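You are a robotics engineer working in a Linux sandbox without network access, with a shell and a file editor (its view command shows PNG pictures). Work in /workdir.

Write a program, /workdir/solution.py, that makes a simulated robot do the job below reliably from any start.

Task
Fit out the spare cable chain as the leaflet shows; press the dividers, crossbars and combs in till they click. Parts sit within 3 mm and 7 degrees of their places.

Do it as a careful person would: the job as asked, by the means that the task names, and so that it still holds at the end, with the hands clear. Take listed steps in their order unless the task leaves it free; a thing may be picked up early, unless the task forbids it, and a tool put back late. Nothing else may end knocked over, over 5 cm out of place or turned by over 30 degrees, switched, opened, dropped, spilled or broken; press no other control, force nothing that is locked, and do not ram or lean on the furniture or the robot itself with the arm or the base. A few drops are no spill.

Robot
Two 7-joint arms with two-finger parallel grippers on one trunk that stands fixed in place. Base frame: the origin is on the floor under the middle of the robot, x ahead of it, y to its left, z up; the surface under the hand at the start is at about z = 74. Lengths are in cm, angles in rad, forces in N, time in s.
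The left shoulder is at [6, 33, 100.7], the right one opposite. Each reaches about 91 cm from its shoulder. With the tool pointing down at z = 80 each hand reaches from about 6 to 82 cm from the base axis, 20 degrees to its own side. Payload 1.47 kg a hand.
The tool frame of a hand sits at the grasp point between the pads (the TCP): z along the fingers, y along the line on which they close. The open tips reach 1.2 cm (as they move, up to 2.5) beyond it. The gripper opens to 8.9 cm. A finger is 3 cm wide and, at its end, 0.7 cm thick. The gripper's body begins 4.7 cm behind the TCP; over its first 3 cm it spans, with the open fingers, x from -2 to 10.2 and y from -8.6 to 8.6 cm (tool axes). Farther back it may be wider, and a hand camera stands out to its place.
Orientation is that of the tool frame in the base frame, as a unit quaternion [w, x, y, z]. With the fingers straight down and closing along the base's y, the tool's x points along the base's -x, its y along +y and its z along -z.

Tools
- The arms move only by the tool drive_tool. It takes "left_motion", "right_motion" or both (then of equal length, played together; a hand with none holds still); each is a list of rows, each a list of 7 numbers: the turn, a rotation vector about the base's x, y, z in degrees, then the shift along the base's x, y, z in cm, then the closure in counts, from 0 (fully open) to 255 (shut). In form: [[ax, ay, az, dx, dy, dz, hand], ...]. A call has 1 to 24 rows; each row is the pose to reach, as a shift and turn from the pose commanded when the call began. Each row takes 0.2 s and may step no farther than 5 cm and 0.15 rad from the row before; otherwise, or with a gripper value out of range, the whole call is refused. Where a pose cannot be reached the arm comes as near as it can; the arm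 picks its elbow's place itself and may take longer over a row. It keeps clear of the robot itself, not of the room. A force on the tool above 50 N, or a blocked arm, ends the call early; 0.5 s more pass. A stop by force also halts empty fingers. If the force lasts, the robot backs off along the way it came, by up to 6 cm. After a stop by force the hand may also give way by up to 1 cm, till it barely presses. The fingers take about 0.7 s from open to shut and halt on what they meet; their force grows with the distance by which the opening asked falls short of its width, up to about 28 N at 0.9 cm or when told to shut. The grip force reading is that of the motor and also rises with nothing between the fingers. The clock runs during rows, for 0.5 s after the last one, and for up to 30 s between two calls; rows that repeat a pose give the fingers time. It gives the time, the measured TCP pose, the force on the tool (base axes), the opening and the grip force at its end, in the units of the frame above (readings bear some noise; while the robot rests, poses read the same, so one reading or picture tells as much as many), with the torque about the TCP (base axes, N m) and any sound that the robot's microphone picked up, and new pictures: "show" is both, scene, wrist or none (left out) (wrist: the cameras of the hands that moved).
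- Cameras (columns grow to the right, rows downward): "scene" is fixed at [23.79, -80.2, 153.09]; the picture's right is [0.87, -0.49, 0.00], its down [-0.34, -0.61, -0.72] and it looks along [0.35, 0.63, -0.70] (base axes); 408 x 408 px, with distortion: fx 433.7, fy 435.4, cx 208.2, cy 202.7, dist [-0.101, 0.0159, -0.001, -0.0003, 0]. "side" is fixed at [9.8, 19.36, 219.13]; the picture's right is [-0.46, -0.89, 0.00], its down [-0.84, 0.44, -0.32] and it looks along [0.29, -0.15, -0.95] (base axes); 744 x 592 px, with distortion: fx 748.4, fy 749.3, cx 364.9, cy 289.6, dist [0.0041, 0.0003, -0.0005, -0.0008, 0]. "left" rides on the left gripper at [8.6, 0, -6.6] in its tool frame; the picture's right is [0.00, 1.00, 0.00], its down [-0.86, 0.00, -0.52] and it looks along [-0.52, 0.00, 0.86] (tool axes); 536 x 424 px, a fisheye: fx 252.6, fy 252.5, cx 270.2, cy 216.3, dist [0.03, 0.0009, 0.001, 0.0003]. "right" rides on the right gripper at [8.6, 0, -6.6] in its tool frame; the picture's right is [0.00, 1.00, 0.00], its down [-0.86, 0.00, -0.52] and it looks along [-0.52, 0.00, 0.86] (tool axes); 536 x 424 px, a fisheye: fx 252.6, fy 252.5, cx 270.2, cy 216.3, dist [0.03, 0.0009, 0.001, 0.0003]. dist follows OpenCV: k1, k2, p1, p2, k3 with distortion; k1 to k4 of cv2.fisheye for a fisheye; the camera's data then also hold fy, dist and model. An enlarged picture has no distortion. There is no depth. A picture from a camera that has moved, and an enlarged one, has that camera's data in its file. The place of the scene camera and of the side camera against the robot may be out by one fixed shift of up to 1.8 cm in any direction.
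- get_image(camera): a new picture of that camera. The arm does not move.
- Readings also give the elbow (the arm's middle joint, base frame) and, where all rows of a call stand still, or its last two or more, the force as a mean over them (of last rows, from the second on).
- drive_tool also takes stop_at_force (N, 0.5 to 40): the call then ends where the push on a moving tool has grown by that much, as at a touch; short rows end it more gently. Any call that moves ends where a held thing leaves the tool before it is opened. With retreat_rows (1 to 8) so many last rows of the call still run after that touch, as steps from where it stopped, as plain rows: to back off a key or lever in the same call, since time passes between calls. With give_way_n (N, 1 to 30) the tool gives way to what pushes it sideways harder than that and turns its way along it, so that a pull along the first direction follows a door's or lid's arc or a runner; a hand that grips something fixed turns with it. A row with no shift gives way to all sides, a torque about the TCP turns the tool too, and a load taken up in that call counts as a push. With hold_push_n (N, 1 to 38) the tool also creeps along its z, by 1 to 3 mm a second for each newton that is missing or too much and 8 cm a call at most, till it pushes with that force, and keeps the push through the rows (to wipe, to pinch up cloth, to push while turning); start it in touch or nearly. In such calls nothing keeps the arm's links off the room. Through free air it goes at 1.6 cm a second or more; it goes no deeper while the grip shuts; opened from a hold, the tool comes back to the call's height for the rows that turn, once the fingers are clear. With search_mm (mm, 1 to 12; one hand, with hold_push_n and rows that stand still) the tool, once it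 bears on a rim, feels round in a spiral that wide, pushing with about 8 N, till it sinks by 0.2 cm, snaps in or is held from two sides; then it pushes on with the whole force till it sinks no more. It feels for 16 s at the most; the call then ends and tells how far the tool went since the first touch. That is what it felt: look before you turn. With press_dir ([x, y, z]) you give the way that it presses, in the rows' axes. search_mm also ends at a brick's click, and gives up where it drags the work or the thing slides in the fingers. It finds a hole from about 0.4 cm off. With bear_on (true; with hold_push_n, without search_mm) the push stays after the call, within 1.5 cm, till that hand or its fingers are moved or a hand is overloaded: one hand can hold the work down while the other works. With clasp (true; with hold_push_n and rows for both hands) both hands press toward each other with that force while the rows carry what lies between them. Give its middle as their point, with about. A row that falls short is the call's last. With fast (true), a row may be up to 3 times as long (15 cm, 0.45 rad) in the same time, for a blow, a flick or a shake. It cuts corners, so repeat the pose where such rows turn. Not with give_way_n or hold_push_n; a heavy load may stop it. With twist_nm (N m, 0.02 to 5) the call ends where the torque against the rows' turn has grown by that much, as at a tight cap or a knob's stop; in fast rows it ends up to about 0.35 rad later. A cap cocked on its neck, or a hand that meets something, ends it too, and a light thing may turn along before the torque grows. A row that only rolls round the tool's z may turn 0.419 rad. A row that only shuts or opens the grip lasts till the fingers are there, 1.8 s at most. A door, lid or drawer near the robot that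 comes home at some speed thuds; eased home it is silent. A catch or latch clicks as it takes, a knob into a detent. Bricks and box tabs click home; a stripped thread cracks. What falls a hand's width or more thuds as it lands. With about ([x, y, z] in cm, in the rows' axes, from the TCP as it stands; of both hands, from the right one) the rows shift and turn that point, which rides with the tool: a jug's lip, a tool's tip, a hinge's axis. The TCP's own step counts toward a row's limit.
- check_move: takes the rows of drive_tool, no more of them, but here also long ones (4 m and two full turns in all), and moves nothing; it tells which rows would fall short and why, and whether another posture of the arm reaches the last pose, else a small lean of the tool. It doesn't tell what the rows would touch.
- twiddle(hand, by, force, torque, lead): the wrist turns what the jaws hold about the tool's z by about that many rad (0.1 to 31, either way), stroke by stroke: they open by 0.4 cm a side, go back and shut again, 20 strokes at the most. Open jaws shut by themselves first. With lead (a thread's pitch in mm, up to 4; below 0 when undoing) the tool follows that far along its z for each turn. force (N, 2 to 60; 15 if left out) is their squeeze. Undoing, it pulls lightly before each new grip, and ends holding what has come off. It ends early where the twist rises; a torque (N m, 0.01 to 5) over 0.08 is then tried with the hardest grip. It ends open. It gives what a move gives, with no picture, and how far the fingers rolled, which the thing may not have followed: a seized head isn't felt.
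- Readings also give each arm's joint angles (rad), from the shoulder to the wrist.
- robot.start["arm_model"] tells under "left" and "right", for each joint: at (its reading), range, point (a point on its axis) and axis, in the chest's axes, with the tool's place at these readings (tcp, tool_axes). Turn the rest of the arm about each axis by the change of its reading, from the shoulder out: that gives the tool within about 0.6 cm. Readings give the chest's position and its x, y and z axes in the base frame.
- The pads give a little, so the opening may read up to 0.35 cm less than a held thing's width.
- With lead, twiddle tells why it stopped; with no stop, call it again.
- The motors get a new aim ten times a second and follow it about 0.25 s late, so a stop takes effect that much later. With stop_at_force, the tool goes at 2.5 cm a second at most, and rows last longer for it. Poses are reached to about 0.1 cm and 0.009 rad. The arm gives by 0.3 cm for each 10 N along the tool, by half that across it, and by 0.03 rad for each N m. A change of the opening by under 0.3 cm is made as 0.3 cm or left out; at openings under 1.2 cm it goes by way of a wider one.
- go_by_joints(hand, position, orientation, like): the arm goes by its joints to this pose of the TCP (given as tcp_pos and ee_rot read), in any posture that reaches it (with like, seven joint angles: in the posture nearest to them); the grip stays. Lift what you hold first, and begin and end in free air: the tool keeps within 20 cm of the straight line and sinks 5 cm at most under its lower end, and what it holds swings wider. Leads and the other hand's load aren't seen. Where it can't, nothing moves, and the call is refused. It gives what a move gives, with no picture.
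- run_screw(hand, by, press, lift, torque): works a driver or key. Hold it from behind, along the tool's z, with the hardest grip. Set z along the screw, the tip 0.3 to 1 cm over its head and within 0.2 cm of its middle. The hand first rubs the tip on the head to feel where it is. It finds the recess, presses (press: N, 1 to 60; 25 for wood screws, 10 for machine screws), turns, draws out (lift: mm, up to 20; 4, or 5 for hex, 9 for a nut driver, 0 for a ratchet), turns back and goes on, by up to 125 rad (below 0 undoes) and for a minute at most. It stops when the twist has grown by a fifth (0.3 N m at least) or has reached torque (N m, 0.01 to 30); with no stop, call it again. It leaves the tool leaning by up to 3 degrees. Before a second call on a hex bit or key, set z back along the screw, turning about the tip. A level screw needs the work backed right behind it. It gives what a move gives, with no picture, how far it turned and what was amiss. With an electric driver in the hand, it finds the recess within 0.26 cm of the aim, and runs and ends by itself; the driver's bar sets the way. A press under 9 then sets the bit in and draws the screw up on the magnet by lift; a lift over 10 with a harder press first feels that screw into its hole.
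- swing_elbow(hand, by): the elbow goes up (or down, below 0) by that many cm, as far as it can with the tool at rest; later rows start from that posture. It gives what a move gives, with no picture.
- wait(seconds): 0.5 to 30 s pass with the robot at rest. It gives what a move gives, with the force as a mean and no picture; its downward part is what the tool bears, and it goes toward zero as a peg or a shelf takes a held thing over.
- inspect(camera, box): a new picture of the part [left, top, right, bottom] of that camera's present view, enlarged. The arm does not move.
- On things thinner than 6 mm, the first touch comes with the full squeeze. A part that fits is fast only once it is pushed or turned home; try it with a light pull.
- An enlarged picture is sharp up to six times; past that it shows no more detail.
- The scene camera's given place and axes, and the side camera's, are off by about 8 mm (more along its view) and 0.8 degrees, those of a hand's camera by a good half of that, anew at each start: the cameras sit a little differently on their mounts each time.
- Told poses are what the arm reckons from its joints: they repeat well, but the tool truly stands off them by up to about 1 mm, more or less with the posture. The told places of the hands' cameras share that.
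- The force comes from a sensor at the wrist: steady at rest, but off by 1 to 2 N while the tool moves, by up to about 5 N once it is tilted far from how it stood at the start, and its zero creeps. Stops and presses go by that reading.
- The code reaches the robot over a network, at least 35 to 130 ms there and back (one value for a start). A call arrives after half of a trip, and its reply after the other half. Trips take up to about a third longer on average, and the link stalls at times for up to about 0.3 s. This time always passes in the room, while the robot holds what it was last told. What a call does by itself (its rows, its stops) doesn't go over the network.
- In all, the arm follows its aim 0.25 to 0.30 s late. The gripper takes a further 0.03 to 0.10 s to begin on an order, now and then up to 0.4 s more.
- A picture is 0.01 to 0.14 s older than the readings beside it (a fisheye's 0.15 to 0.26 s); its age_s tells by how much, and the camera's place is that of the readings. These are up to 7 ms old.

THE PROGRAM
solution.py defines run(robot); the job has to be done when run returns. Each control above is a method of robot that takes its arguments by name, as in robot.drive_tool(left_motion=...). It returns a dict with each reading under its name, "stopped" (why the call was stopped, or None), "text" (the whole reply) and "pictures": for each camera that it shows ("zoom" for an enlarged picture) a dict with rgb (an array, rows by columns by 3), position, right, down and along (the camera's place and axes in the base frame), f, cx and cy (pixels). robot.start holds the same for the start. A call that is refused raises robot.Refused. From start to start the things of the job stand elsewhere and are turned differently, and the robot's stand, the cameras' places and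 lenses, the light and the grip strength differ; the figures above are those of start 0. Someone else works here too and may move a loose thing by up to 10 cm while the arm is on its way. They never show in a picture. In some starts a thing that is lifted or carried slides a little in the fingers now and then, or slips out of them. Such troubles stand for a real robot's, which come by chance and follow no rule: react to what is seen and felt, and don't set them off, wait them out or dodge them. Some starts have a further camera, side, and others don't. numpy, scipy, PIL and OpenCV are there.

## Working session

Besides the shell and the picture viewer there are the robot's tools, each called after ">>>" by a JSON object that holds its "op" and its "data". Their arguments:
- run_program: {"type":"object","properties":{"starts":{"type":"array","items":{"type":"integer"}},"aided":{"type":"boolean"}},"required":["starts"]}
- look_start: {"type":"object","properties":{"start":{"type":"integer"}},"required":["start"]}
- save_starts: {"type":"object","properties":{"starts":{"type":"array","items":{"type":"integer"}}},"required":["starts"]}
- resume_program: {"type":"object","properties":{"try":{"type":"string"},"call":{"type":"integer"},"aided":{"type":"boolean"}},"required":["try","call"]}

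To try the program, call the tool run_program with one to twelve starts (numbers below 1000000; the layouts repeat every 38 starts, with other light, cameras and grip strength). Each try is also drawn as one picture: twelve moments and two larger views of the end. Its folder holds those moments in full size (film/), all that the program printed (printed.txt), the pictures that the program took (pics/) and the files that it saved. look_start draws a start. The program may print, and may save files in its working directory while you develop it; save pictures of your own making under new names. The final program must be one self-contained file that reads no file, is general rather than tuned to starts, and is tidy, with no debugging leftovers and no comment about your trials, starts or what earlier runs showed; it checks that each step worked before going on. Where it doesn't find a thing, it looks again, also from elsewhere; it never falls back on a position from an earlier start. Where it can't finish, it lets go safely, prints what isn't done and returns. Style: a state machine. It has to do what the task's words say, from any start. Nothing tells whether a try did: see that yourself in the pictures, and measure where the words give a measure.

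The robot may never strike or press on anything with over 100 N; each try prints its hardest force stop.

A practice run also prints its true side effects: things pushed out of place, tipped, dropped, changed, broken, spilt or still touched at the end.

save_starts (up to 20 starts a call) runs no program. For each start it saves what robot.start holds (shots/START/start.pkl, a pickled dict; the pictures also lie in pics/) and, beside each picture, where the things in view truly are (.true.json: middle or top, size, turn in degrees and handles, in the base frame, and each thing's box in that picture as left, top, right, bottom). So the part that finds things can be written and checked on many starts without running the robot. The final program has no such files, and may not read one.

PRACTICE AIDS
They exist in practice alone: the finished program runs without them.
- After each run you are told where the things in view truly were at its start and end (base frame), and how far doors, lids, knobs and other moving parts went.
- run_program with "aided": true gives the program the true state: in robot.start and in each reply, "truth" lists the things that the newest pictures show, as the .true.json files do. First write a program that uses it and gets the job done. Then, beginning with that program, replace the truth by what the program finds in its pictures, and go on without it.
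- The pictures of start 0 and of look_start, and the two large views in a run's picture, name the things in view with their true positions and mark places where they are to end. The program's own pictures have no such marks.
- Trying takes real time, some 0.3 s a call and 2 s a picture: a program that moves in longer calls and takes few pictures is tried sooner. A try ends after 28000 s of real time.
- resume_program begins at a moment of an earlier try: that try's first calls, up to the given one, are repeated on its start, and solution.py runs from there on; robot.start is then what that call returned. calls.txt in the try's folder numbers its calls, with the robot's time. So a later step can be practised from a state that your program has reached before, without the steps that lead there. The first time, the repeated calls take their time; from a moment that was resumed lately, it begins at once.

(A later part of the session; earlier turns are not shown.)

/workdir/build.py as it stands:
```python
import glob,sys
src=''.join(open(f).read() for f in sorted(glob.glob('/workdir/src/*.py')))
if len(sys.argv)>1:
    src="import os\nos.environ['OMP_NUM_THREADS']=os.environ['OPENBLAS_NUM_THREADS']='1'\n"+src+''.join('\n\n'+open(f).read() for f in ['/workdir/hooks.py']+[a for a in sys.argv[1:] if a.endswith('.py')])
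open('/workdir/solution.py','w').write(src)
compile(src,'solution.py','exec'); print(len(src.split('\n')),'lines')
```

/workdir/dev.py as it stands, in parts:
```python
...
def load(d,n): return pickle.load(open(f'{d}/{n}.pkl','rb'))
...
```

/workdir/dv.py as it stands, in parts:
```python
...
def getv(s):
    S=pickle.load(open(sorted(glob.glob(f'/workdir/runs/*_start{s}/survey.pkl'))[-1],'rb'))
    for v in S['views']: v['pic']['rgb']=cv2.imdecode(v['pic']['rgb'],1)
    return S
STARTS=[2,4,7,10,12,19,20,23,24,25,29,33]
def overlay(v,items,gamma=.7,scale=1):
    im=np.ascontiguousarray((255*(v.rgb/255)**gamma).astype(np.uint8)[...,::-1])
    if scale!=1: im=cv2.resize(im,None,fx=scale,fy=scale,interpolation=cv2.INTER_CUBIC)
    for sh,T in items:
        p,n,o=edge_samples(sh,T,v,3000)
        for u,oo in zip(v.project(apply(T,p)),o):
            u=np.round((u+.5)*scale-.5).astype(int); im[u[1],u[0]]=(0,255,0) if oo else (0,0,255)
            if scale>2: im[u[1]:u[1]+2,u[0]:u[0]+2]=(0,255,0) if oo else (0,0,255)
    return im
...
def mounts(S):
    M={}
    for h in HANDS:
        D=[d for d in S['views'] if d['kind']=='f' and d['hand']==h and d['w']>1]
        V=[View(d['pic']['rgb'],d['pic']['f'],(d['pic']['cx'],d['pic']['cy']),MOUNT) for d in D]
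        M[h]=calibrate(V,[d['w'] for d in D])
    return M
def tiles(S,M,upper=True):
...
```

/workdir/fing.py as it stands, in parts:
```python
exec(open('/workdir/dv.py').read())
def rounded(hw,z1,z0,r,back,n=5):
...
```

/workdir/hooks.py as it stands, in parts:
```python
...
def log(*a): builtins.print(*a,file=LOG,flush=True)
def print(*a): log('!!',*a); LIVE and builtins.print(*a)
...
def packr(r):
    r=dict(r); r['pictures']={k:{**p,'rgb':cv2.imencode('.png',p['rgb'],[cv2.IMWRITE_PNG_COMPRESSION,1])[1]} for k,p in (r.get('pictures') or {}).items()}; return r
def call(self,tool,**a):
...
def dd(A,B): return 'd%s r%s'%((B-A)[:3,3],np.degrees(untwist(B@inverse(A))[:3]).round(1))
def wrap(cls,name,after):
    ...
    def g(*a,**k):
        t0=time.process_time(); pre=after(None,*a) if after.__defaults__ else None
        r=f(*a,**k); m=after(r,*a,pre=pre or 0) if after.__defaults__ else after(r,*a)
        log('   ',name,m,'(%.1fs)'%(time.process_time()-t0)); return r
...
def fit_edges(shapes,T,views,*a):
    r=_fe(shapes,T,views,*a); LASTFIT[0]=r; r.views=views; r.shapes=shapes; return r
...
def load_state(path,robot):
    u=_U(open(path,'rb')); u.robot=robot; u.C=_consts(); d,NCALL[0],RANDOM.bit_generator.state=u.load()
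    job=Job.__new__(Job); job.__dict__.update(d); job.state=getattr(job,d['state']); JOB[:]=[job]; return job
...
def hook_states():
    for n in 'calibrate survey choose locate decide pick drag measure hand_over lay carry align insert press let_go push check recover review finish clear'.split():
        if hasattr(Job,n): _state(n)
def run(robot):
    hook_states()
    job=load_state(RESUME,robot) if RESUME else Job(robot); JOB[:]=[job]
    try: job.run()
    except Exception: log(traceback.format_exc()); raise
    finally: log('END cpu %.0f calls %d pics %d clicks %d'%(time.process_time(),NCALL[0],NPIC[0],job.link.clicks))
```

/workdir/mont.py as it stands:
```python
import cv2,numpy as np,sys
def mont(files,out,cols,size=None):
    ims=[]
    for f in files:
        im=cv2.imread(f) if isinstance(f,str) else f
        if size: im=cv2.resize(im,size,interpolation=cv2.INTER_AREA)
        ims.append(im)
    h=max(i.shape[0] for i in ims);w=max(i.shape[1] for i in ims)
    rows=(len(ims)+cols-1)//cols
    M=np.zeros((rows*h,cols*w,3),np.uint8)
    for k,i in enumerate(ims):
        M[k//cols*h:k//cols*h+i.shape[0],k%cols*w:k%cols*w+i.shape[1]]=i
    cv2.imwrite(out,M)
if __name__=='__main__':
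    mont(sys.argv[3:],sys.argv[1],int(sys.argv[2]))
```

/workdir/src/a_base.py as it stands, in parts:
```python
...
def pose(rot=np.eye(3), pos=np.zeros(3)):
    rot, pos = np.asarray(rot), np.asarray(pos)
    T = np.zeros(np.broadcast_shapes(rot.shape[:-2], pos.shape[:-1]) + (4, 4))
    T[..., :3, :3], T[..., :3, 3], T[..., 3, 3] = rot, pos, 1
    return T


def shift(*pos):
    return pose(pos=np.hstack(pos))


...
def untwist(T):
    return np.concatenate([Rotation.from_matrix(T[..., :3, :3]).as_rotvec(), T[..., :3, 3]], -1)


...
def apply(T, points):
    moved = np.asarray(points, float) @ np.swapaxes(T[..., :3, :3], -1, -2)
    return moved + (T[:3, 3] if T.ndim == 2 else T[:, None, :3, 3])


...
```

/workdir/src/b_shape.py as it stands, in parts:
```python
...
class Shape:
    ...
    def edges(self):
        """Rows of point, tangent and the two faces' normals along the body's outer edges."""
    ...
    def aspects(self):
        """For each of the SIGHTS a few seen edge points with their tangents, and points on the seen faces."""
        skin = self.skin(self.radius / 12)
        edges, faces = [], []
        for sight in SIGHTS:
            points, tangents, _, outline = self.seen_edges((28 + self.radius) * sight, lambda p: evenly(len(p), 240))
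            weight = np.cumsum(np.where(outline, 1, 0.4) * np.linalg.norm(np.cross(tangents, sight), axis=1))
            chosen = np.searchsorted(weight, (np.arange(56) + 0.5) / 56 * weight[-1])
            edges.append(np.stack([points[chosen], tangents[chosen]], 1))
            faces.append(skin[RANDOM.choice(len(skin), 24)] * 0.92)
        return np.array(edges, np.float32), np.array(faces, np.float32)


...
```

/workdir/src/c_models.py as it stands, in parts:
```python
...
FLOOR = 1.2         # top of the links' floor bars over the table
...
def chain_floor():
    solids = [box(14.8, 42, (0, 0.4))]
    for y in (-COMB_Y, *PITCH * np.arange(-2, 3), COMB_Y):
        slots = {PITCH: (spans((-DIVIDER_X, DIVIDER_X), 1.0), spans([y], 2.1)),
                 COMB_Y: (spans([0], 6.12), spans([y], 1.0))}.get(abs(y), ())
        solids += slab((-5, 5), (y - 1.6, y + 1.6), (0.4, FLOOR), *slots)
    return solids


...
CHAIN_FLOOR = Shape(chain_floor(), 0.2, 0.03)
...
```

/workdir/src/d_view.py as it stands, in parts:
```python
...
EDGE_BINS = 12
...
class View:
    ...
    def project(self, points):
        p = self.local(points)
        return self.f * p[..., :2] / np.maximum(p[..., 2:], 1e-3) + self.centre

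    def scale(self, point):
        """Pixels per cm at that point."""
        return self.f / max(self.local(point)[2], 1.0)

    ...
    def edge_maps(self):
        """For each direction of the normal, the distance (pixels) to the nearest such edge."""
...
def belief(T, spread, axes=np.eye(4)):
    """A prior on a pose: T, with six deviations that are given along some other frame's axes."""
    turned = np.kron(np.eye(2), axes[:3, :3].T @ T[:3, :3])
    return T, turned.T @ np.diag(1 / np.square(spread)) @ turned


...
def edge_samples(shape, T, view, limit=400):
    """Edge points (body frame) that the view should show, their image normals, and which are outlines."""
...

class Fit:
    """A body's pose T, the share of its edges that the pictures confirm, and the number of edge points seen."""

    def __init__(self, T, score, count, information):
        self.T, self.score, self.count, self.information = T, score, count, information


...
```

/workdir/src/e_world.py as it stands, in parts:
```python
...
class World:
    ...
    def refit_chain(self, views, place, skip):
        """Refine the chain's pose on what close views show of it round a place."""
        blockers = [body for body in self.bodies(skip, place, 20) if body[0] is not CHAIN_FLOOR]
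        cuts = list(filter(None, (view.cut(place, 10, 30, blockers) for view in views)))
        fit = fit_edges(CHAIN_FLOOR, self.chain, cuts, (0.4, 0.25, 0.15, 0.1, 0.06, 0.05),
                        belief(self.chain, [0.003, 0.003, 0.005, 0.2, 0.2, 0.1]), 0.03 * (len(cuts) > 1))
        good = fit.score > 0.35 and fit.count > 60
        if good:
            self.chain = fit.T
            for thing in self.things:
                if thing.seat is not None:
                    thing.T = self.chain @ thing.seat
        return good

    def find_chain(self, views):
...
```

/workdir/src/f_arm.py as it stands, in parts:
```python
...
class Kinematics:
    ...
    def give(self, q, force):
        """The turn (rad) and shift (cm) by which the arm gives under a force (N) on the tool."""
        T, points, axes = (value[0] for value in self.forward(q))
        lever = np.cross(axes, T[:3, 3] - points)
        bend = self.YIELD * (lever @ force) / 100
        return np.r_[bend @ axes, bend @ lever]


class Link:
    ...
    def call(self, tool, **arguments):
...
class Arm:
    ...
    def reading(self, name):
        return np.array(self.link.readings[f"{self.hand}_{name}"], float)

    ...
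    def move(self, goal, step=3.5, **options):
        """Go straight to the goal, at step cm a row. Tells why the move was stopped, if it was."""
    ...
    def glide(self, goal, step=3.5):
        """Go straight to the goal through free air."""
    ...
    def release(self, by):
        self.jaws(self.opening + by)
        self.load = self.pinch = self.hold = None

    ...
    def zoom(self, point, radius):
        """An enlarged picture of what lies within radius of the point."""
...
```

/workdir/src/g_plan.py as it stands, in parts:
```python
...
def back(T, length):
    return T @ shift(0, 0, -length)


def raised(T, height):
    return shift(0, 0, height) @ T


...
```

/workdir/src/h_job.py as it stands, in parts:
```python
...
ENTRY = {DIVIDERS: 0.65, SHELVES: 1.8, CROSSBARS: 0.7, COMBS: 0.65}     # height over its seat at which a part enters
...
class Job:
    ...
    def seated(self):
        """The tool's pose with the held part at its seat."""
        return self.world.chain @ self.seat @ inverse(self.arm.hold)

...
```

```bash
cd /workdir; grep -v "pic \|wait" runs/014_start13/log.txt | cut -c1-330 | tail -75; sed -n 2160,2162p solution.py | head -1; wc -l src/*
```

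```text
#33 33 go_by l 0  [70.52, 14.0, 103.64] F [0.3, -0.9, -0.4] w 8.89 0.1 
#37 35 go_by l 0  [52.95, 14.0, 104.74] F [0.1, -0.5, 0.6] w 8.89 0.1 
#41 38 go_by l 0  [35.51, 14.01, 105.17] F [-0.3, -0.7, -0.5] w 8.89 0.0 
#45 41 go_by l 0  [35.53, 42.04, 105.15] F [0.3, -0.3, -0.3] w 8.89 0.2 
#49 44 go_by l 0  [36.04, 39.99, 99.97] F [0.4, 0.0, 0.0] w 8.89 0.1 
#50 45 go_by r 0  [52.98, -41.96, 104.76] F [0.0, -0.2, 0.0] w 8.89 0.1 
#54 48 go_by r 0  [70.54, -42.03, 103.63] F [0.0, -0.2, -0.1] w 8.89 0.1 
#58 52 go_by r 0  [70.54, -14.1, 103.68] F [-0.6, -0.5, 0.5] w 8.89 0.0 
#62 55 go_by r 0  [53.05, -13.96, 104.8] F [0.0, -0.3, 0.1] w 8.89 0.1 
#66 58 go_by r 0  [35.53, -13.98, 105.17] F [0.0, -0.2, 0.0] w 8.89 0.0 
#70 61 go_by r 0  [35.56, -42.05, 105.18] F [0.2, -0.2, 0.0] w 8.89 0.1 
    update ('[56.29  0.   73.84] r[0. 0. 0.]', 16, 'leafl [91.1 -1.3 73.8] 0.79 | divid [ 62.4 -30.7  73.9] 0.78 | comb  [71.1  0.  73.8] 0.77 | shelf [ 68.6 -34.6  76.3] 0.81 | shelf [ 69.3 -28.1  76.2] 0.79 | comb [72.7 15.6 74.4] 0.90 | comb [ 70.6 -17.   74.4] 0.82 | cross [45.6 31.1 74.5] 0.91 | cross [62.2 25.7 74.6] 0.90 
== choose  call 73 cpu 10 setbacks 0
== locate divider call 73 cpu 10 setbacks 0
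#74 72 go_by r 0  [35.96, -40.03, 100.06] F [0.1, -0.2, 0.3] w 8.89 0.0 
#75 73 go_by l 0  [42.62, 11.73, 92.27] F [0.2, -0.6, 0.1] w 8.89 0.1 
#76 74 drive l 1  [42.62, 11.71, 92.24] F [0.0, -0.3, -0.2] w 8.89 0.0 
#79 76 drive l 3  [36.2, 5.41, 92.23] F [-0.2, 0.4, -0.5] w 8.89 0.1 
    refit_chain [array([[ 1.  , -0.  , -0.  , 56.38],
       [ 0.  ,  1.  , -0.  ,  0.11],
       [ 0.  ,  0.  ,  1.  , 73.79],
       [ 0.  ,  0.  ,  0.  ,  1.  ]])] (0.0s)
    relocate [array([[ 0.86,  0.06, -0.5 , 43.92],
       [ 0.51, -0.1 ,  0.86,  4.26],
       [ 0.  , -0.99, -0.12, 74.24],
       [ 0.  ,  0.  ,  0.  ,  1.  ]])] (0.5s)
== decide divider call 81 cpu 11 setbacks 0
    pick left pass pinch0 cost 4.4 gap 1.3 tilt 7 bite 0.93 (2.0s)
== pick divider call 81 cpu 13 setbacks 0
#82 81 go_by l 0  [44.51, 3.39, 88.75] F [0.0, 0.5, -0.2] w 8.89 0.0 
#83 83 drive l 2  [44.43, 3.38, 88.77] F [0.4, -0.6, 0.2] w 3.85 0.1 
#84 84 drive l 1  [44.39, 3.44, 85.44] F [-0.2, 0.2, 0.2] w 3.85 0.0 
    verify 0.80 n268 d[-0.03  0.05  0.03] r[0.2 0.3 0.4] truth-d [ 0.1  -0.12  0.13] tilt 97 (0.0s)
#87 86 drive l 2  [44.87, 2.77, 79.58] F [0.2, -0.3, 0.5] w 3.85 0.1 
#88 89 drive l 11 {'stop_at_force': 5} [45.01, 2.43, 76.56] F [0.1, 0.0, -0.2] w 3.85 0.0 
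#89 90 drive l 2  [45.01, 2.42, 76.61] F [-0.5, -0.2, 1.8] w 2.59 27.8 
#90 93 drive l 9 {'stop_at_force': 12} [45.01, 2.44, 80.59] F [-0.4, -0.2, -0.1] w 2.59 27.7 
#91 94 drive l 3  [44.95, 2.52, 88.83] F [-0.4, -0.4, 0.1] w 2.59 27.7 
== measure divider call 91 cpu 13 setbacks 0
    see 0.77 n255 d[ 0.    0.03 -0.11] r[-0.6  0.2  0.2] hold [-2.43 -0.01  1.96] truth-d [ 0.04 -0.09  0.03] tilt 97 (0.0s)
== hand_over divider call 93 cpu 13 setbacks 0
#94 99 go_by l 0  [43.7, 3.08, 91.64] F [0.7, 1.4, 0.7] w 2.59 27.3 
    see 0.72 n255 d[0.11 0.01 0.05] r[ 0.5  1.4 -0.4] hold [-2.32  0.    2.01] truth-d [ 0.01  0.07 -0.02] tilt 70 (0.0s)
#97 102 drive r 2  [35.98, -40.01, 100.03] F [-0.2, -0.1, 0.0] w 1.44 0.1 
#98 106 go_by r 0  [49.45, -14.79, 94.87] F [-1.0, -0.2, 0.6] w 1.44 0.0 
#99 107 drive r 3  [48.31, -5.34, 94.18] F [-0.6, -0.8, 0.3] w 1.44 0.1 
#102 109 drive r 1  [47.01, -3.94, 93.51] F [-0.6, -0.2, 0.8] w 1.44 0.0 
#103 112 drive r 11 {'stop_at_force': 5} [45.28, -1.71, 92.48] F [-0.7, -0.3, 0.7] w 1.44 0.0 
#104 113 drive r 2  [45.29, -1.71, 92.48] F [-0.4, 0.0, 1.0] w 0.38 25.6 
#105 114 drive l 2  [43.68, 3.08, 91.61] F [0.4, 1.3, 1.1] w 3.6 0.0 
#106 115 drive l 2  [47.39, 7.33, 93.73] F [0.4, 0.6, 1.0] w 3.6 0.1 
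#107 116 drive l 3  [47.41, 15.33, 93.77] F [0.0, 1.1, 0.6] w 3.6 0.0 
#108 120 go_by l 0  [35.98, 39.95, 99.97] F [-0.3, -0.6, 0.0] w 3.6 0.0 
== measure divider call 108 cpu 13 setbacks 0
    see 0.79 n119 d[-0.07  0.   -0.  ] r[ 0.4 -0.3 -0.2] hold [-0.07  0.    2.37] truth-d [-0.01 -0.01  0.08] tilt 70 (0.0s)
== carry divider call 110 cpu 13 setbacks 0
#111 124 go_by r 0  [58.11, 6.35, 88.77] F [-0.8, -0.8, 0.0] w 0.38 26.5 
== align divider call 111 cpu 13 setbacks 0
#112 125 drive r 1  [58.16, 6.32, 86.58] F [-0.4, 0.2, 0.0] w 0.38 26.1 
    refit_chain [array([[ 1.  ,  0.  , -0.  , 56.47],
       [-0.  ,  1.  , -0.  ,  0.13],
       [ 0.  ,  0.  ,  1.  , 73.73],
       [ 0.  ,  0.  ,  0.  ,  1.  ]])] (0.0s)
    see 0.66 n119 d[ 0.1   0.   -0.13] r[ 0.2 -0.5  0.3] hold [0.03 0.01 2.24] truth-d [-0.07  0.02 -0.13] tilt 0 (0.0s)
#116 128 drive r 2  [58.24, 6.27, 81.91] F [-0.1, -0.4, -0.1] w 0.38 26.0 
    refit_chain [array([[ 1.  ,  0.  , -0.  , 56.47],
       [-0.  ,  1.  , -0.  ,  0.13],
       [ 0.  ,  0.  ,  1.  , 73.73],
       [ 0.  ,  0.  ,  0.  ,  1.  ]])] (0.0s)
== insert divider call 118 cpu 13 setbacks 0
!! Not done: 4 x divider
!! Not done: 2 x shelf
!! Not done: 5 x crossbar
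!! Not done: 2 x comb
END cpu 13 calls 118 pics 42 clicks 0
    finally: log('END cpu %.0f calls %d pics %d clicks %d'%(time.process_time(),NCALL[0],NPIC[0],job.link.clicks))
    97 src/a_base.py
   151 src/b_shape.py
   132 src/c_models.py
   339 src/d_view.py
   352 src/e_world.py
   242 src/f_arm.py
   424 src/g_plan.py
   320 src/h_job.py
  2057 total
```

```bash
cd /workdir; python - <<'EOF'
s=open('hooks.py').read()
s=s.replace("m=after(r,*a,pre=pre or 0) if","m=after(r,*a,pre=pre) if")
s=s.replace("t0=time.process_time(); pre=after(None,*a) if after.__defaults__ else None","t0=time.process_time(); two=bool(after.__kwdefaults__); pre=after(None,*a) if two else None")
s=s.replace("m=after(r,*a,pre=pre) if after.__defaults__ else","m=after(r,*a,pre=pre) if two else")
open('hooks.py','w').write(s)
EOF
cat > rp.py <<'EOF'
# replay helper: exec(open('rp.py').read()); job=replay(run,call,until)
OFFLINE=True
exec(open('/workdir/dv.py').read()); exec(compile(open('/workdir/hooks.py').read(),'hooks.py','exec')); hook_states()
class Done(BaseException): pass
def rundir(r): return sorted(glob.glob('/workdir/runs/%03d_start%s'%(int(str(r).split('_')[0]),str(r).split('_')[1]+'*' if '_' in str(r) else '*')))[0]
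def tape(r):
    out=[]
    with open(rundir(r)+'/tape.pkl','rb') as f:
        try:
            while True: out.append(pickle.load(f))
        except EOFError: pass
    return out
def unpackr(r): return {**r,'pictures':{k:{**p,'rgb':cv2.imdecode(p['rgb'],1)} for k,p in r['pictures'].items()}}
class Tape:
    class Refused(Exception): pass
    def __init__(s,r,n,until): s.t=[e for e in tape(r) if e[0]>n or (e[0]==n and isinstance(e[2],str))]; s.until=until
    def __getattr__(s,tool):
        def f(**a):
            if not s.t or s.t[0][0]>s.until: raise Done('end of tape')
            n,t,r=s.t.pop(0)
            if t!=tool: raise Done('diverged at %d: %s instead of %s'%(n,tool,t))
            if isinstance(r,str): raise s.Refused(r)
            return unpackr(r)
        return f
def state(r,n,name='',until=9999):
    f=[f for f in sorted(glob.glob(rundir(r)+'/st/*%s.pkl'%name),key=os.path.getmtime) if int(os.path.basename(f)[:4])<=n]
    n0=int(os.path.basename(f[-1])[:4]); f=[g for g in f if int(os.path.basename(g)[:4])==n0][0]
    return load_state(f,Tape(r,n0,until))
def replay(r,n,until,name=''):
    job=state(r,n,name,until)
    try: job.run()
    except Done as e: log(e)
    return job
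def showfits(fits=None,size=420,cols=4,gamma=.6,out='v/a.png'):
    ims=[]
    for n,name,f in fits or FITS:
        for k,v in enumerate(f.views):
            im=overlay(v,[(f.shapes[k] if isinstance(f.shapes,list) else f.shapes,f.T)],gamma,size/v.size.max()); cv2.putText(im,'%d %s %.2f'%(n,name,f.score),(2,14),0,.5,(255,0,255),1); ims.append(im[:size,:size])
    mont(ims,out,min(cols,len(ims)))
EOF
cat > t.py <<'EOF'
exec(open('rp.py').read())
job=replay(14,73,118)
showfits([f for f in FITS if f[1]=='chain'][1:],700)
showfits([f for f in FITS if f[1] in('see','verify')],330,5,.9,'v/b.png')
EOF
python t.py | grep "^  " | cut -c1-250
```

```text
    refit_chain True 0.92 n206 moved [ 0.08  0.1  -0.05] now [56.38  0.11 73.79] r[ 0.  -0.   0.1] (0.1s)
    relocate True 0.79 d[ 0.02  0.05 -0.04] r[ 0.   0.  -0.4] at [43.92  4.27 74.27] tilt 97 truth-d [ 0.08 -0.07  0.13] tilt 97 (0.7s)
    pick left pass pinch0 cost 4.4 gap 1.3 tilt 7 bite 0.93 (1.9s)
```

View /workdir/v/a.png

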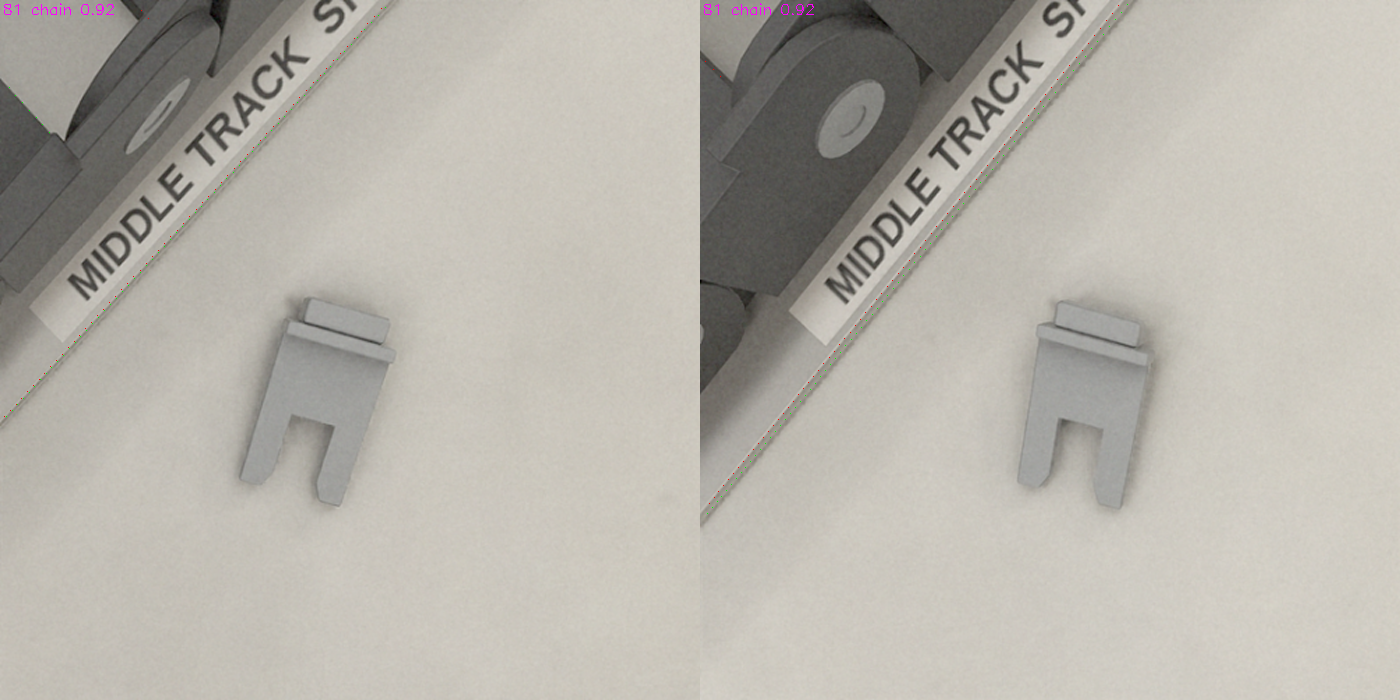

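View /workdir/v/b.png

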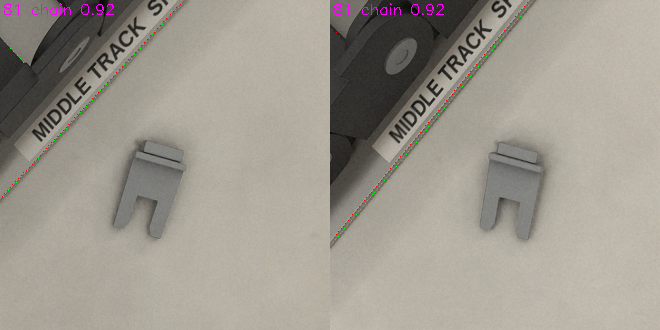

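```bash
cd /workdir; python t.py 2>&1 | tail -5 | cut -c1-250; ls runs/014_start13/st; python - <<'EOF'
exec(open('/workdir/rp.py').read())
print([(e[0],e[1]) for e in tape(14)[70:90]])
EOF
```

```text
== pick divider call 81 cpu 3 setbacks 0
#82 81 go_by l 0  [44.51, 3.39, 88.75] F [0.0, 0.5, -0.2] w 8.89 0.0 
#83 83 drive l 2  [44.43, 3.38, 88.77] F [0.4, -0.6, 0.2] w 3.85 0.1 
#84 84 drive l 1  [44.39, 3.44, 85.44] F [-0.2, 0.2, 0.2] w 3.85 0.0 
diverged at 85: drive_tool instead of wait
0000_calibrate.pkl
0024_survey.pkl
0073_choose.pkl
0073_locate.pkl
0081_decide.pkl
0081_pick.pkl
0091_measure.pkl
0093_hand_over.pkl
0108_measure.pkl
0110_carry.pkl
0111_align.pkl
0118_insert.pkl
!! [(71, 'wait'), (72, 'inspect'), (73, 'inspect'), (74, 'go_by_joints'), (75, 'go_by_joints'), (76, 'drive_tool'), (77, 'wait'), (78, 'inspect'), (79, 'drive_tool'), (80, 'wait'), (81, 'inspect'), (82, 'go_by_joints'), (83, 'drive_tool'), (84, 'drive_tool'), (85, 'wait'), (86, 'inspect'), (87, 'drive_tool'), (88, 'drive_tool'), (89, 'drive_tool'), (90, 'drive_tool')]
```

```bash
cd /workdir; sed -i 's/faces.append(skin\[RANDOM.choice(len(skin), 24)\] \* 0.92)/faces.append(skin[np.random.default_rng(len(faces)).choice(len(skin), 24)] * 0.92)/' src/b_shape.py
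cat > t.py <<'EOF'
exec(open('rp.py').read())
job=replay(14,81,118,'pick')
showfits([f for f in FITS if f[1]=='chain'],700)
showfits([f for f in FITS if f[1] in('see','verify')],330,5,.9,'v/b.png')
EOF
python t.py | grep "^  \|diver" | cut -c1-250
```

```text
    verify 0.80 n268 d[-0.03  0.05  0.03] r[0.2 0.3 0.4] truth-d [ 0.1  -0.12  0.13] tilt 97 (0.0s)
    see 0.78 n255 d[-0.06  0.03 -0.08] r[-0.2  0.7  0.2] hold [-2.49 -0.01  1.99] truth-d [ 0.07 -0.14  0.07] tilt 97 (0.1s)
    see 0.74 n255 d[-0.    0.01  0.11] r[ 0.3 -0.1 -0.2] hold [-2.49  0.    2.1 ] truth-d [-0.04  0.26 -0.04] tilt 70 (0.1s)
diverged at 100: drive_tool instead of wait
```

View /workdir/v/a.png

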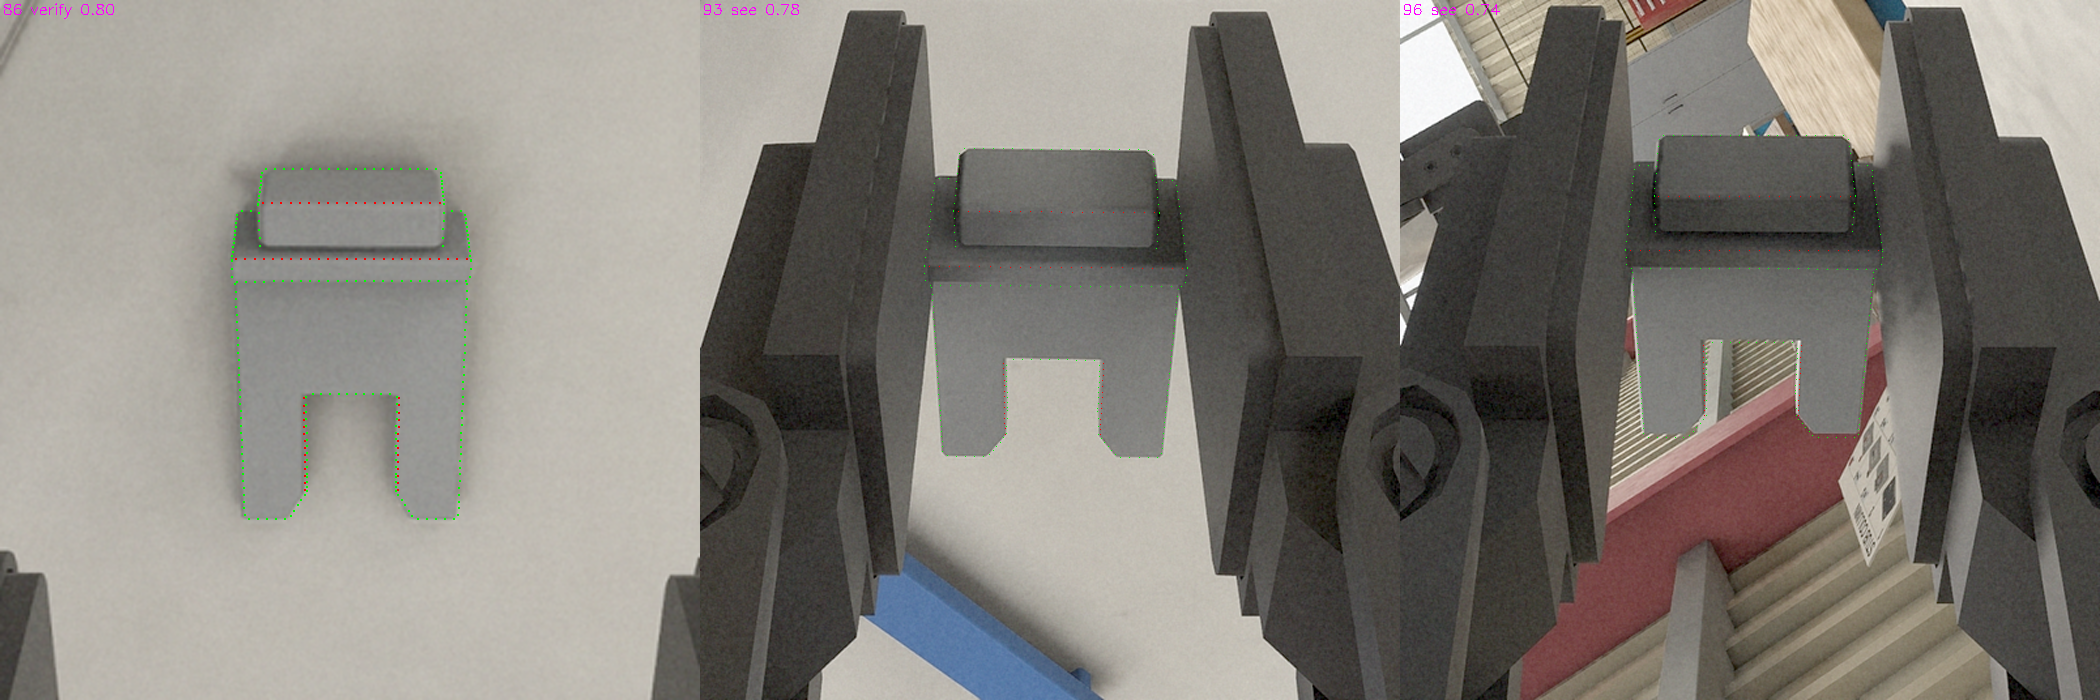

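View /workdir/v/b.png

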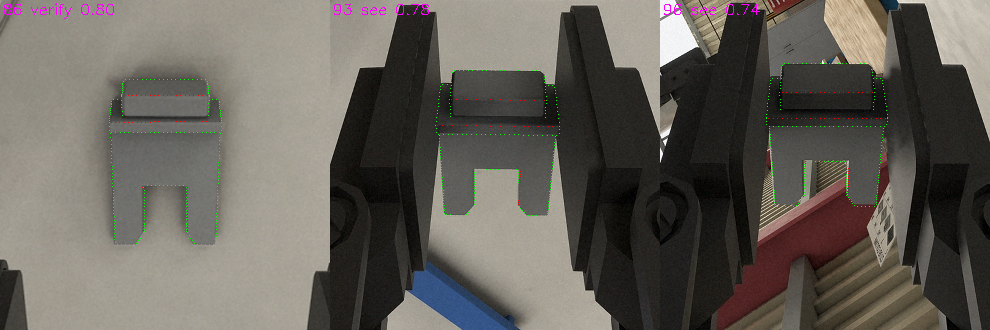

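```bash
cd /workdir; python - <<'EOF'
s=open('rp.py').read()
s=s.replace("""            n,t,r=s.t.pop(0)
""","""            if tool=='drive_tool' and s.t[0][1]!=tool and s.last: return {**s.last,'stopped':None,'text':''}
            while tool!='drive_tool' and s.t[0][1]=='drive_tool' and len(s.t)>1: s.t.pop(0)
            n,t,r=s.t.pop(0); NCALL[0]=n-(not isinstance(r,str)); s.last=r
""").replace("s.until=until","s.until=until; s.last=None").replace("for n,name,f in fits or FITS:","for n,name,f in FITS if fits is None else fits:")
s=s.replace("im=overlay(v,","im=overlay(v,")
open('rp.py','w').write(s)
s=open('dv.py').read()
s=s.replace("if scale>2: im","if scale>1.1: im")
open('dv.py','w').write(s)
EOF
python t.py | grep "^  \|diver" | cut -c1-250
```

```text
    verify 0.80 n268 d[-0.03  0.05  0.03] r[0.2 0.3 0.4] truth-d [ 0.1  -0.12  0.13] tilt 97 (0.0s)
    see 0.78 n255 d[-0.06  0.03 -0.08] r[-0.2  0.7  0.2] hold [-2.49 -0.01  1.99] truth-d [ 0.07 -0.14  0.07] tilt 97 (0.1s)
    see 0.74 n255 d[-0.    0.01  0.11] r[ 0.3 -0.1 -0.2] hold [-2.49  0.    2.1 ] truth-d [-0.04  0.26 -0.04] tilt 70 (0.0s)Traceback (most recent call last):
  File "/workdir/t.py", line 3, in <module>
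    showfits([f for f in FITS if f[1]=='chain'],700)
    ~~~~~~~~^^^^^^^^^^^^^^^^^^^^^^^^^^^^^^^^^^^^^^^^
  File "<string>", line 41, in showfits
  File "/workdir/mont.py", line 8, in mont
    h=max(i.shape[0] for i in ims);w=max(i.shape[1] for i in ims)
ValueError: max() iterable argument is empty
```

View /workdir/v/a.png

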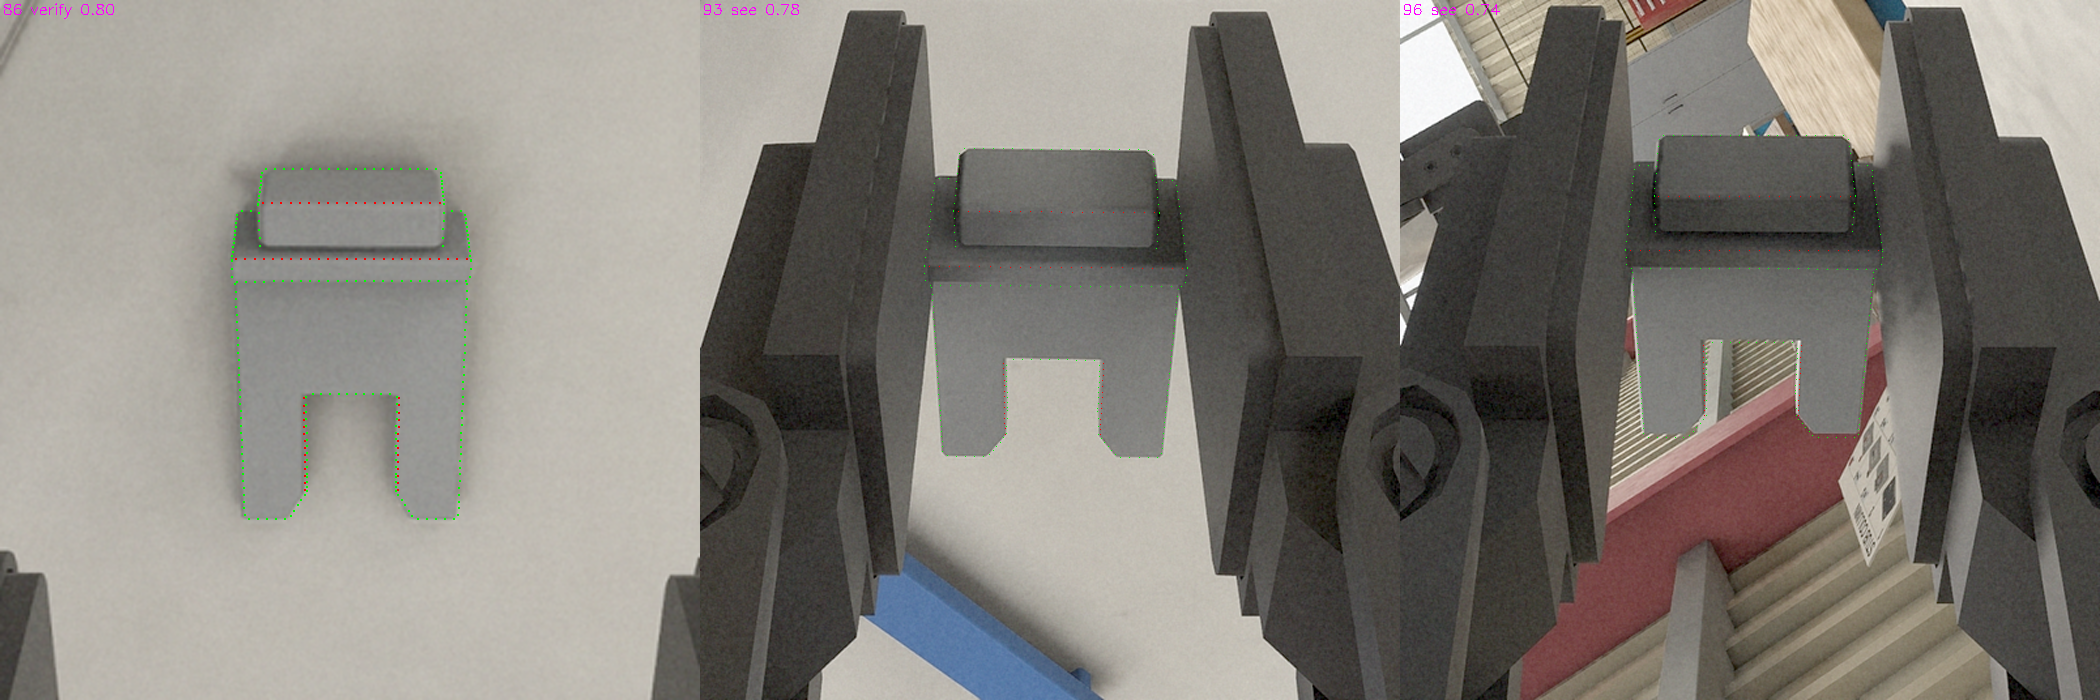

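View /workdir/v/b.png

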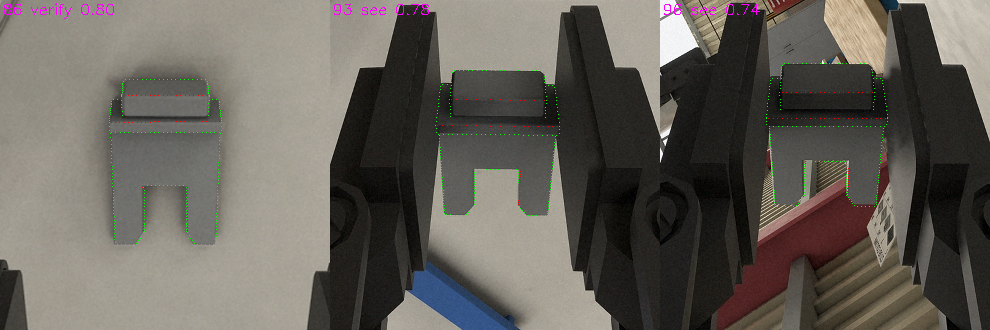

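```bash
cd /workdir; sed -i "s/job=replay(14,81,118,'pick')/job=replay(14,110,118,'carry')/; s/330,5/450,5/" t.py; python t.py | grep "^  \|diver" | cut -c1-250
```

```text
    refit_chain True 0.40 n317 moved [ 0.1   0.02 -0.06] now [56.47  0.13 73.73] r[ 0. -0. -0.] (0.1s)
    see 0.62 n118 d[ 0.01 -0.   -0.02] r[0.1 0.1 0.1] hold [-0.06  0.    2.35] truth-d [-0.07  0.11 -0.02] tilt 0 (0.1s)
    refit_chain False 0.33 n303 moved [ 0. -0.  0.] now [56.47  0.13 73.73] r[ 0. -0. -0.] (0.0s)
```

View /workdir/v/a.png

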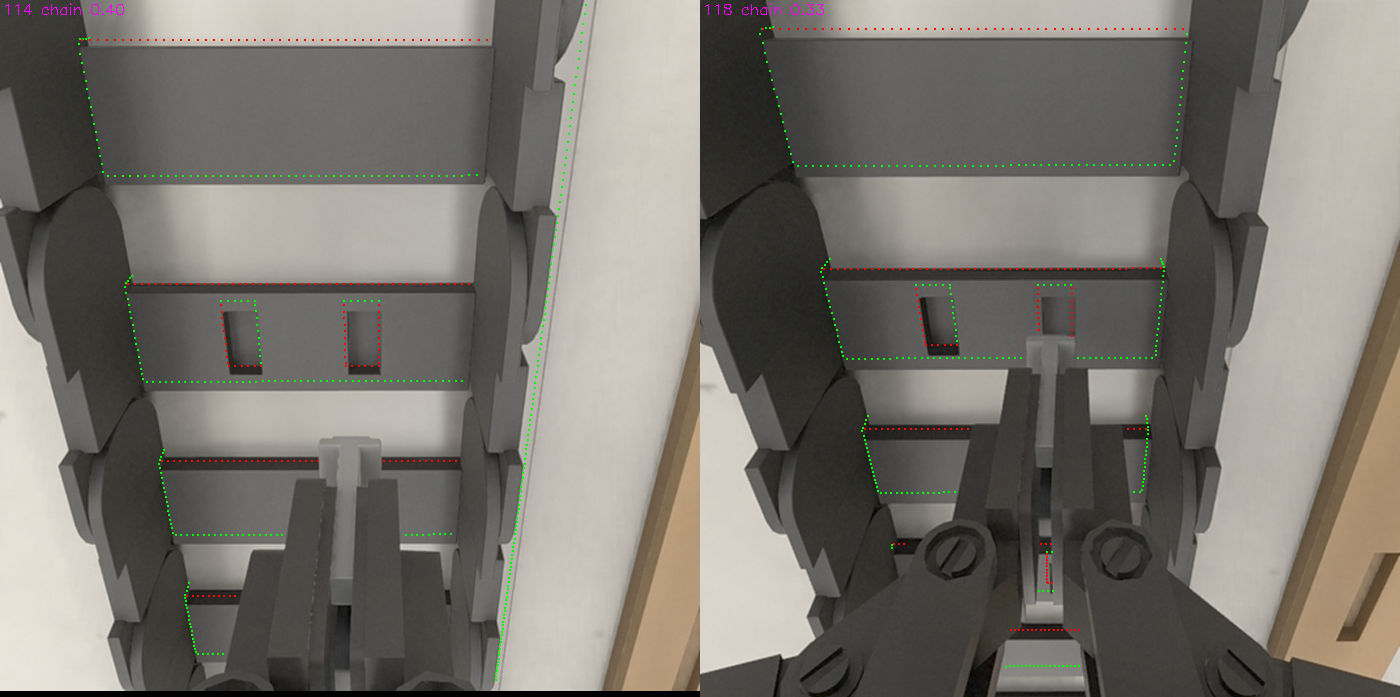

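View /workdir/v/b.png

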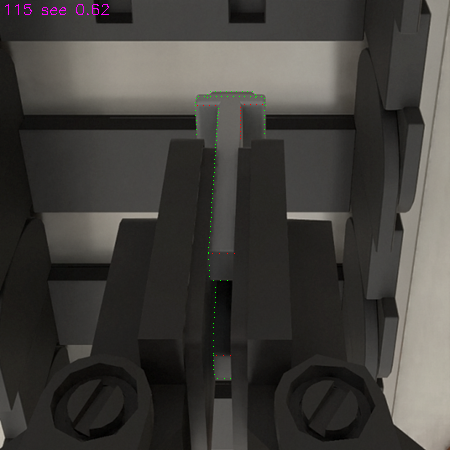

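```bash
cd /workdir; cat > ed.py <<'EOF'
def sub(f,a,b):
    import glob
    f=f if '.' in f else glob.glob('/workdir/src/%s_*.py'%f)[0]
    s=open(f).read(); assert s.count(a)==1,(f,s.count(a),a); open(f,'w').write(s.replace(a,b))
def between(f,a,b,new):
    import glob
    f=f if '.' in f else glob.glob('/workdir/src/%s_*.py'%f)[0]
    s=open(f).read(); assert s.count(a)==1,(f,s.count(a),a); i=s.index(a); j=s.index(b,i+1) if b else len(s); open(f,'w').write(s[:i]+new+s[j:])
EOF
python - <<'EOF'
from ed import *
sub('c','(y - 1.6, y + 1.6), (0.4, FLOOR), *slots)','(y - 1.6, y + 1.6), (0.41, FLOOR), *slots)')
sub('d','''class Fit:''','''def best_shift(shape, T, views, spread, step):
    """T, shifted within about twice the spread (base axes) to where its edges meet most of the views' edges."""
    grid = np.stack(np.meshgrid(*[step * np.arange(-n, n + 1) for n in np.round(2 * np.array(spread) / step)]), -1)
    grid = grid.reshape(-1, 1, 3)
    merit, total = np.zeros(len(grid)), 20
    for view in views:
        points, normals, _ = edge_samples(shape, T, view, 200)
        if len(points):
            layer = np.round(np.arctan2(normals[:, 1], normals[:, 0]) * EDGE_BINS / np.pi).astype(int) % EDGE_BINS
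            points = apply(T, points)
            u, v = np.moveaxis(np.clip(view.project(points + grid) + 0.5, 0, view.size - 1).astype(int), -1, 0)
            reach = max(1.0, 0.6 * step * view.scale(points.mean(0)))
            merit += (1 / (1 + (view.edge_maps[layer, v, u] / reach) ** 2)).sum(1)
            total += len(points)
    return shift(grid[np.argmax(merit / total - 0.01 * ((grid[:, 0] / spread) ** 2).sum(1)), 0]) @ T


class Fit:''')
sub('e','''        fit = fit_edges(CHAIN_FLOOR, self.chain, cuts, (0.4, 0.25, 0.15, 0.1, 0.06, 0.05),
                        belief(self.chain, [0.003, 0.003, 0.005, 0.2, 0.2, 0.1]), 0.03 * (len(cuts) > 1))''',
'''        start = best_shift(CHAIN_FLOOR, self.chain, cuts, [0.25, 0.25, 0.15], 0.07)
        fit = fit_edges(CHAIN_FLOOR, start, cuts, (0.12, 0.1, 0.08, 0.06, 0.05),
                        belief(self.chain, [0.003, 0.003, 0.005, 0.2, 0.2, 0.1]), 0.03 * (len(cuts) > 1))''')
EOF
python t.py | grep "^  \|diver" | cut -c1-250
cat > t2.py <<'EOF'
exec(open('dv.py').read())
for s in STARTS:
    S=getv(s); V=tiles(S,mounts(S)); W=World(); W.find_chain(V); print(s,W.chain[:3,3],np.degrees(untwist(W.chain)[:3]))
EOF
python t2.py
```

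```text
    refit_chain True 0.90 n335 moved [ 0.21 -0.17  0.21] now [56.58 -0.06 74.  ] r[ 0.1 -0.  -0.1] (0.2s)
    see 0.62 n118 d[ 0.01 -0.   -0.02] r[0.1 0.1 0.1] hold [-0.06  0.    2.35] truth-d [-0.07  0.11 -0.02] tilt 0 (0.1s)
    refit_chain True 0.86 n323 moved [0.   0.01 0.05] now [56.58 -0.05 74.06] r[-0.  -0.  -0.1] (0.1s)
2 [61.633 15.056 73.941] [-0.003  0.001  0.04 ]
4 [56.417  5.033 73.939] [-0.016  0.002 -0.038]
7 [56.5   14.988 73.958] [-0.008 -0.003 -0.026]
10 [56.447  0.001 73.997] [-0.022  0.006 -0.01 ]
12 [61.442  5.149 73.906] [-0.021  0.008  0.231]
19 [ 56.48  -10.063  73.993] [-0.015 -0.009  0.13 ]
20 [61.494 -5.01  73.98 ] [-0.014 -0.001 -0.211]
23 [56.488  5.035 73.965] [ 0.007 -0.006  0.042]
24 [61.503  9.983 74.034] [-0.013 -0.006 -0.027]
25 [61.518 -5.029 73.946] [ 0.034 -0.002  0.148]
29 [56.449 10.093 73.989] [-0.031 -0.002  0.02 ]
33 [61.445  5.037 73.982] [-0.041 -0.003 -0.043]
```

```bash
cd /workdir; cat > x.py <<'EOF'
RESUME='/workdir/runs/014_start13/st/0110_carry.pkl'
def show(self,tag):
    a=self.arm; r=self.link.call('wait',seconds=0.5); F=a.reading('force')
    log(tag,'over seat',dd(self.seated(),a.T),'give',dd(a.aim,a.T),'model',a.joints.give(a.q,F)[3:],np.degrees(a.joints.give(a.q,F)[:3]),'F',F,'M',a.reading('moment'),'w',a.opening,'clicks',self.link.clicks)
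def insert(self):
    a=self.arm; goal=self.seated(); e=ENTRY[self.thing.kind]
    a.glide(raised(goal,e+0.4)); show(self,'hover')
    a.move(raised(goal,-0.1),0.1,stop_at_force=5); show(self,'touch')
    for k in range(9):
        g=a.joints.give(a.q,np.array([0,0,3.5]))
        a.move(pose(Rotation.from_rotvec(-g[:3]).as_matrix()@a.aim[:3,:3],a.aim[:3,3]-g[3:])); show(self,'press%d'%k)
        if self.link.clicks or a.reading('force')[2]>36: break
    a.glide(raised(goal,0.0)); show(self,'relax')
    a.release(1.0); show(self,'open'); a.glide(back(a.aim,7)); a.zoom((self.world.chain@self.seat)[:3,3],5)
    return None
Job.insert=insert
EOF
python build.py x.py
```

```text
2197 lines
```

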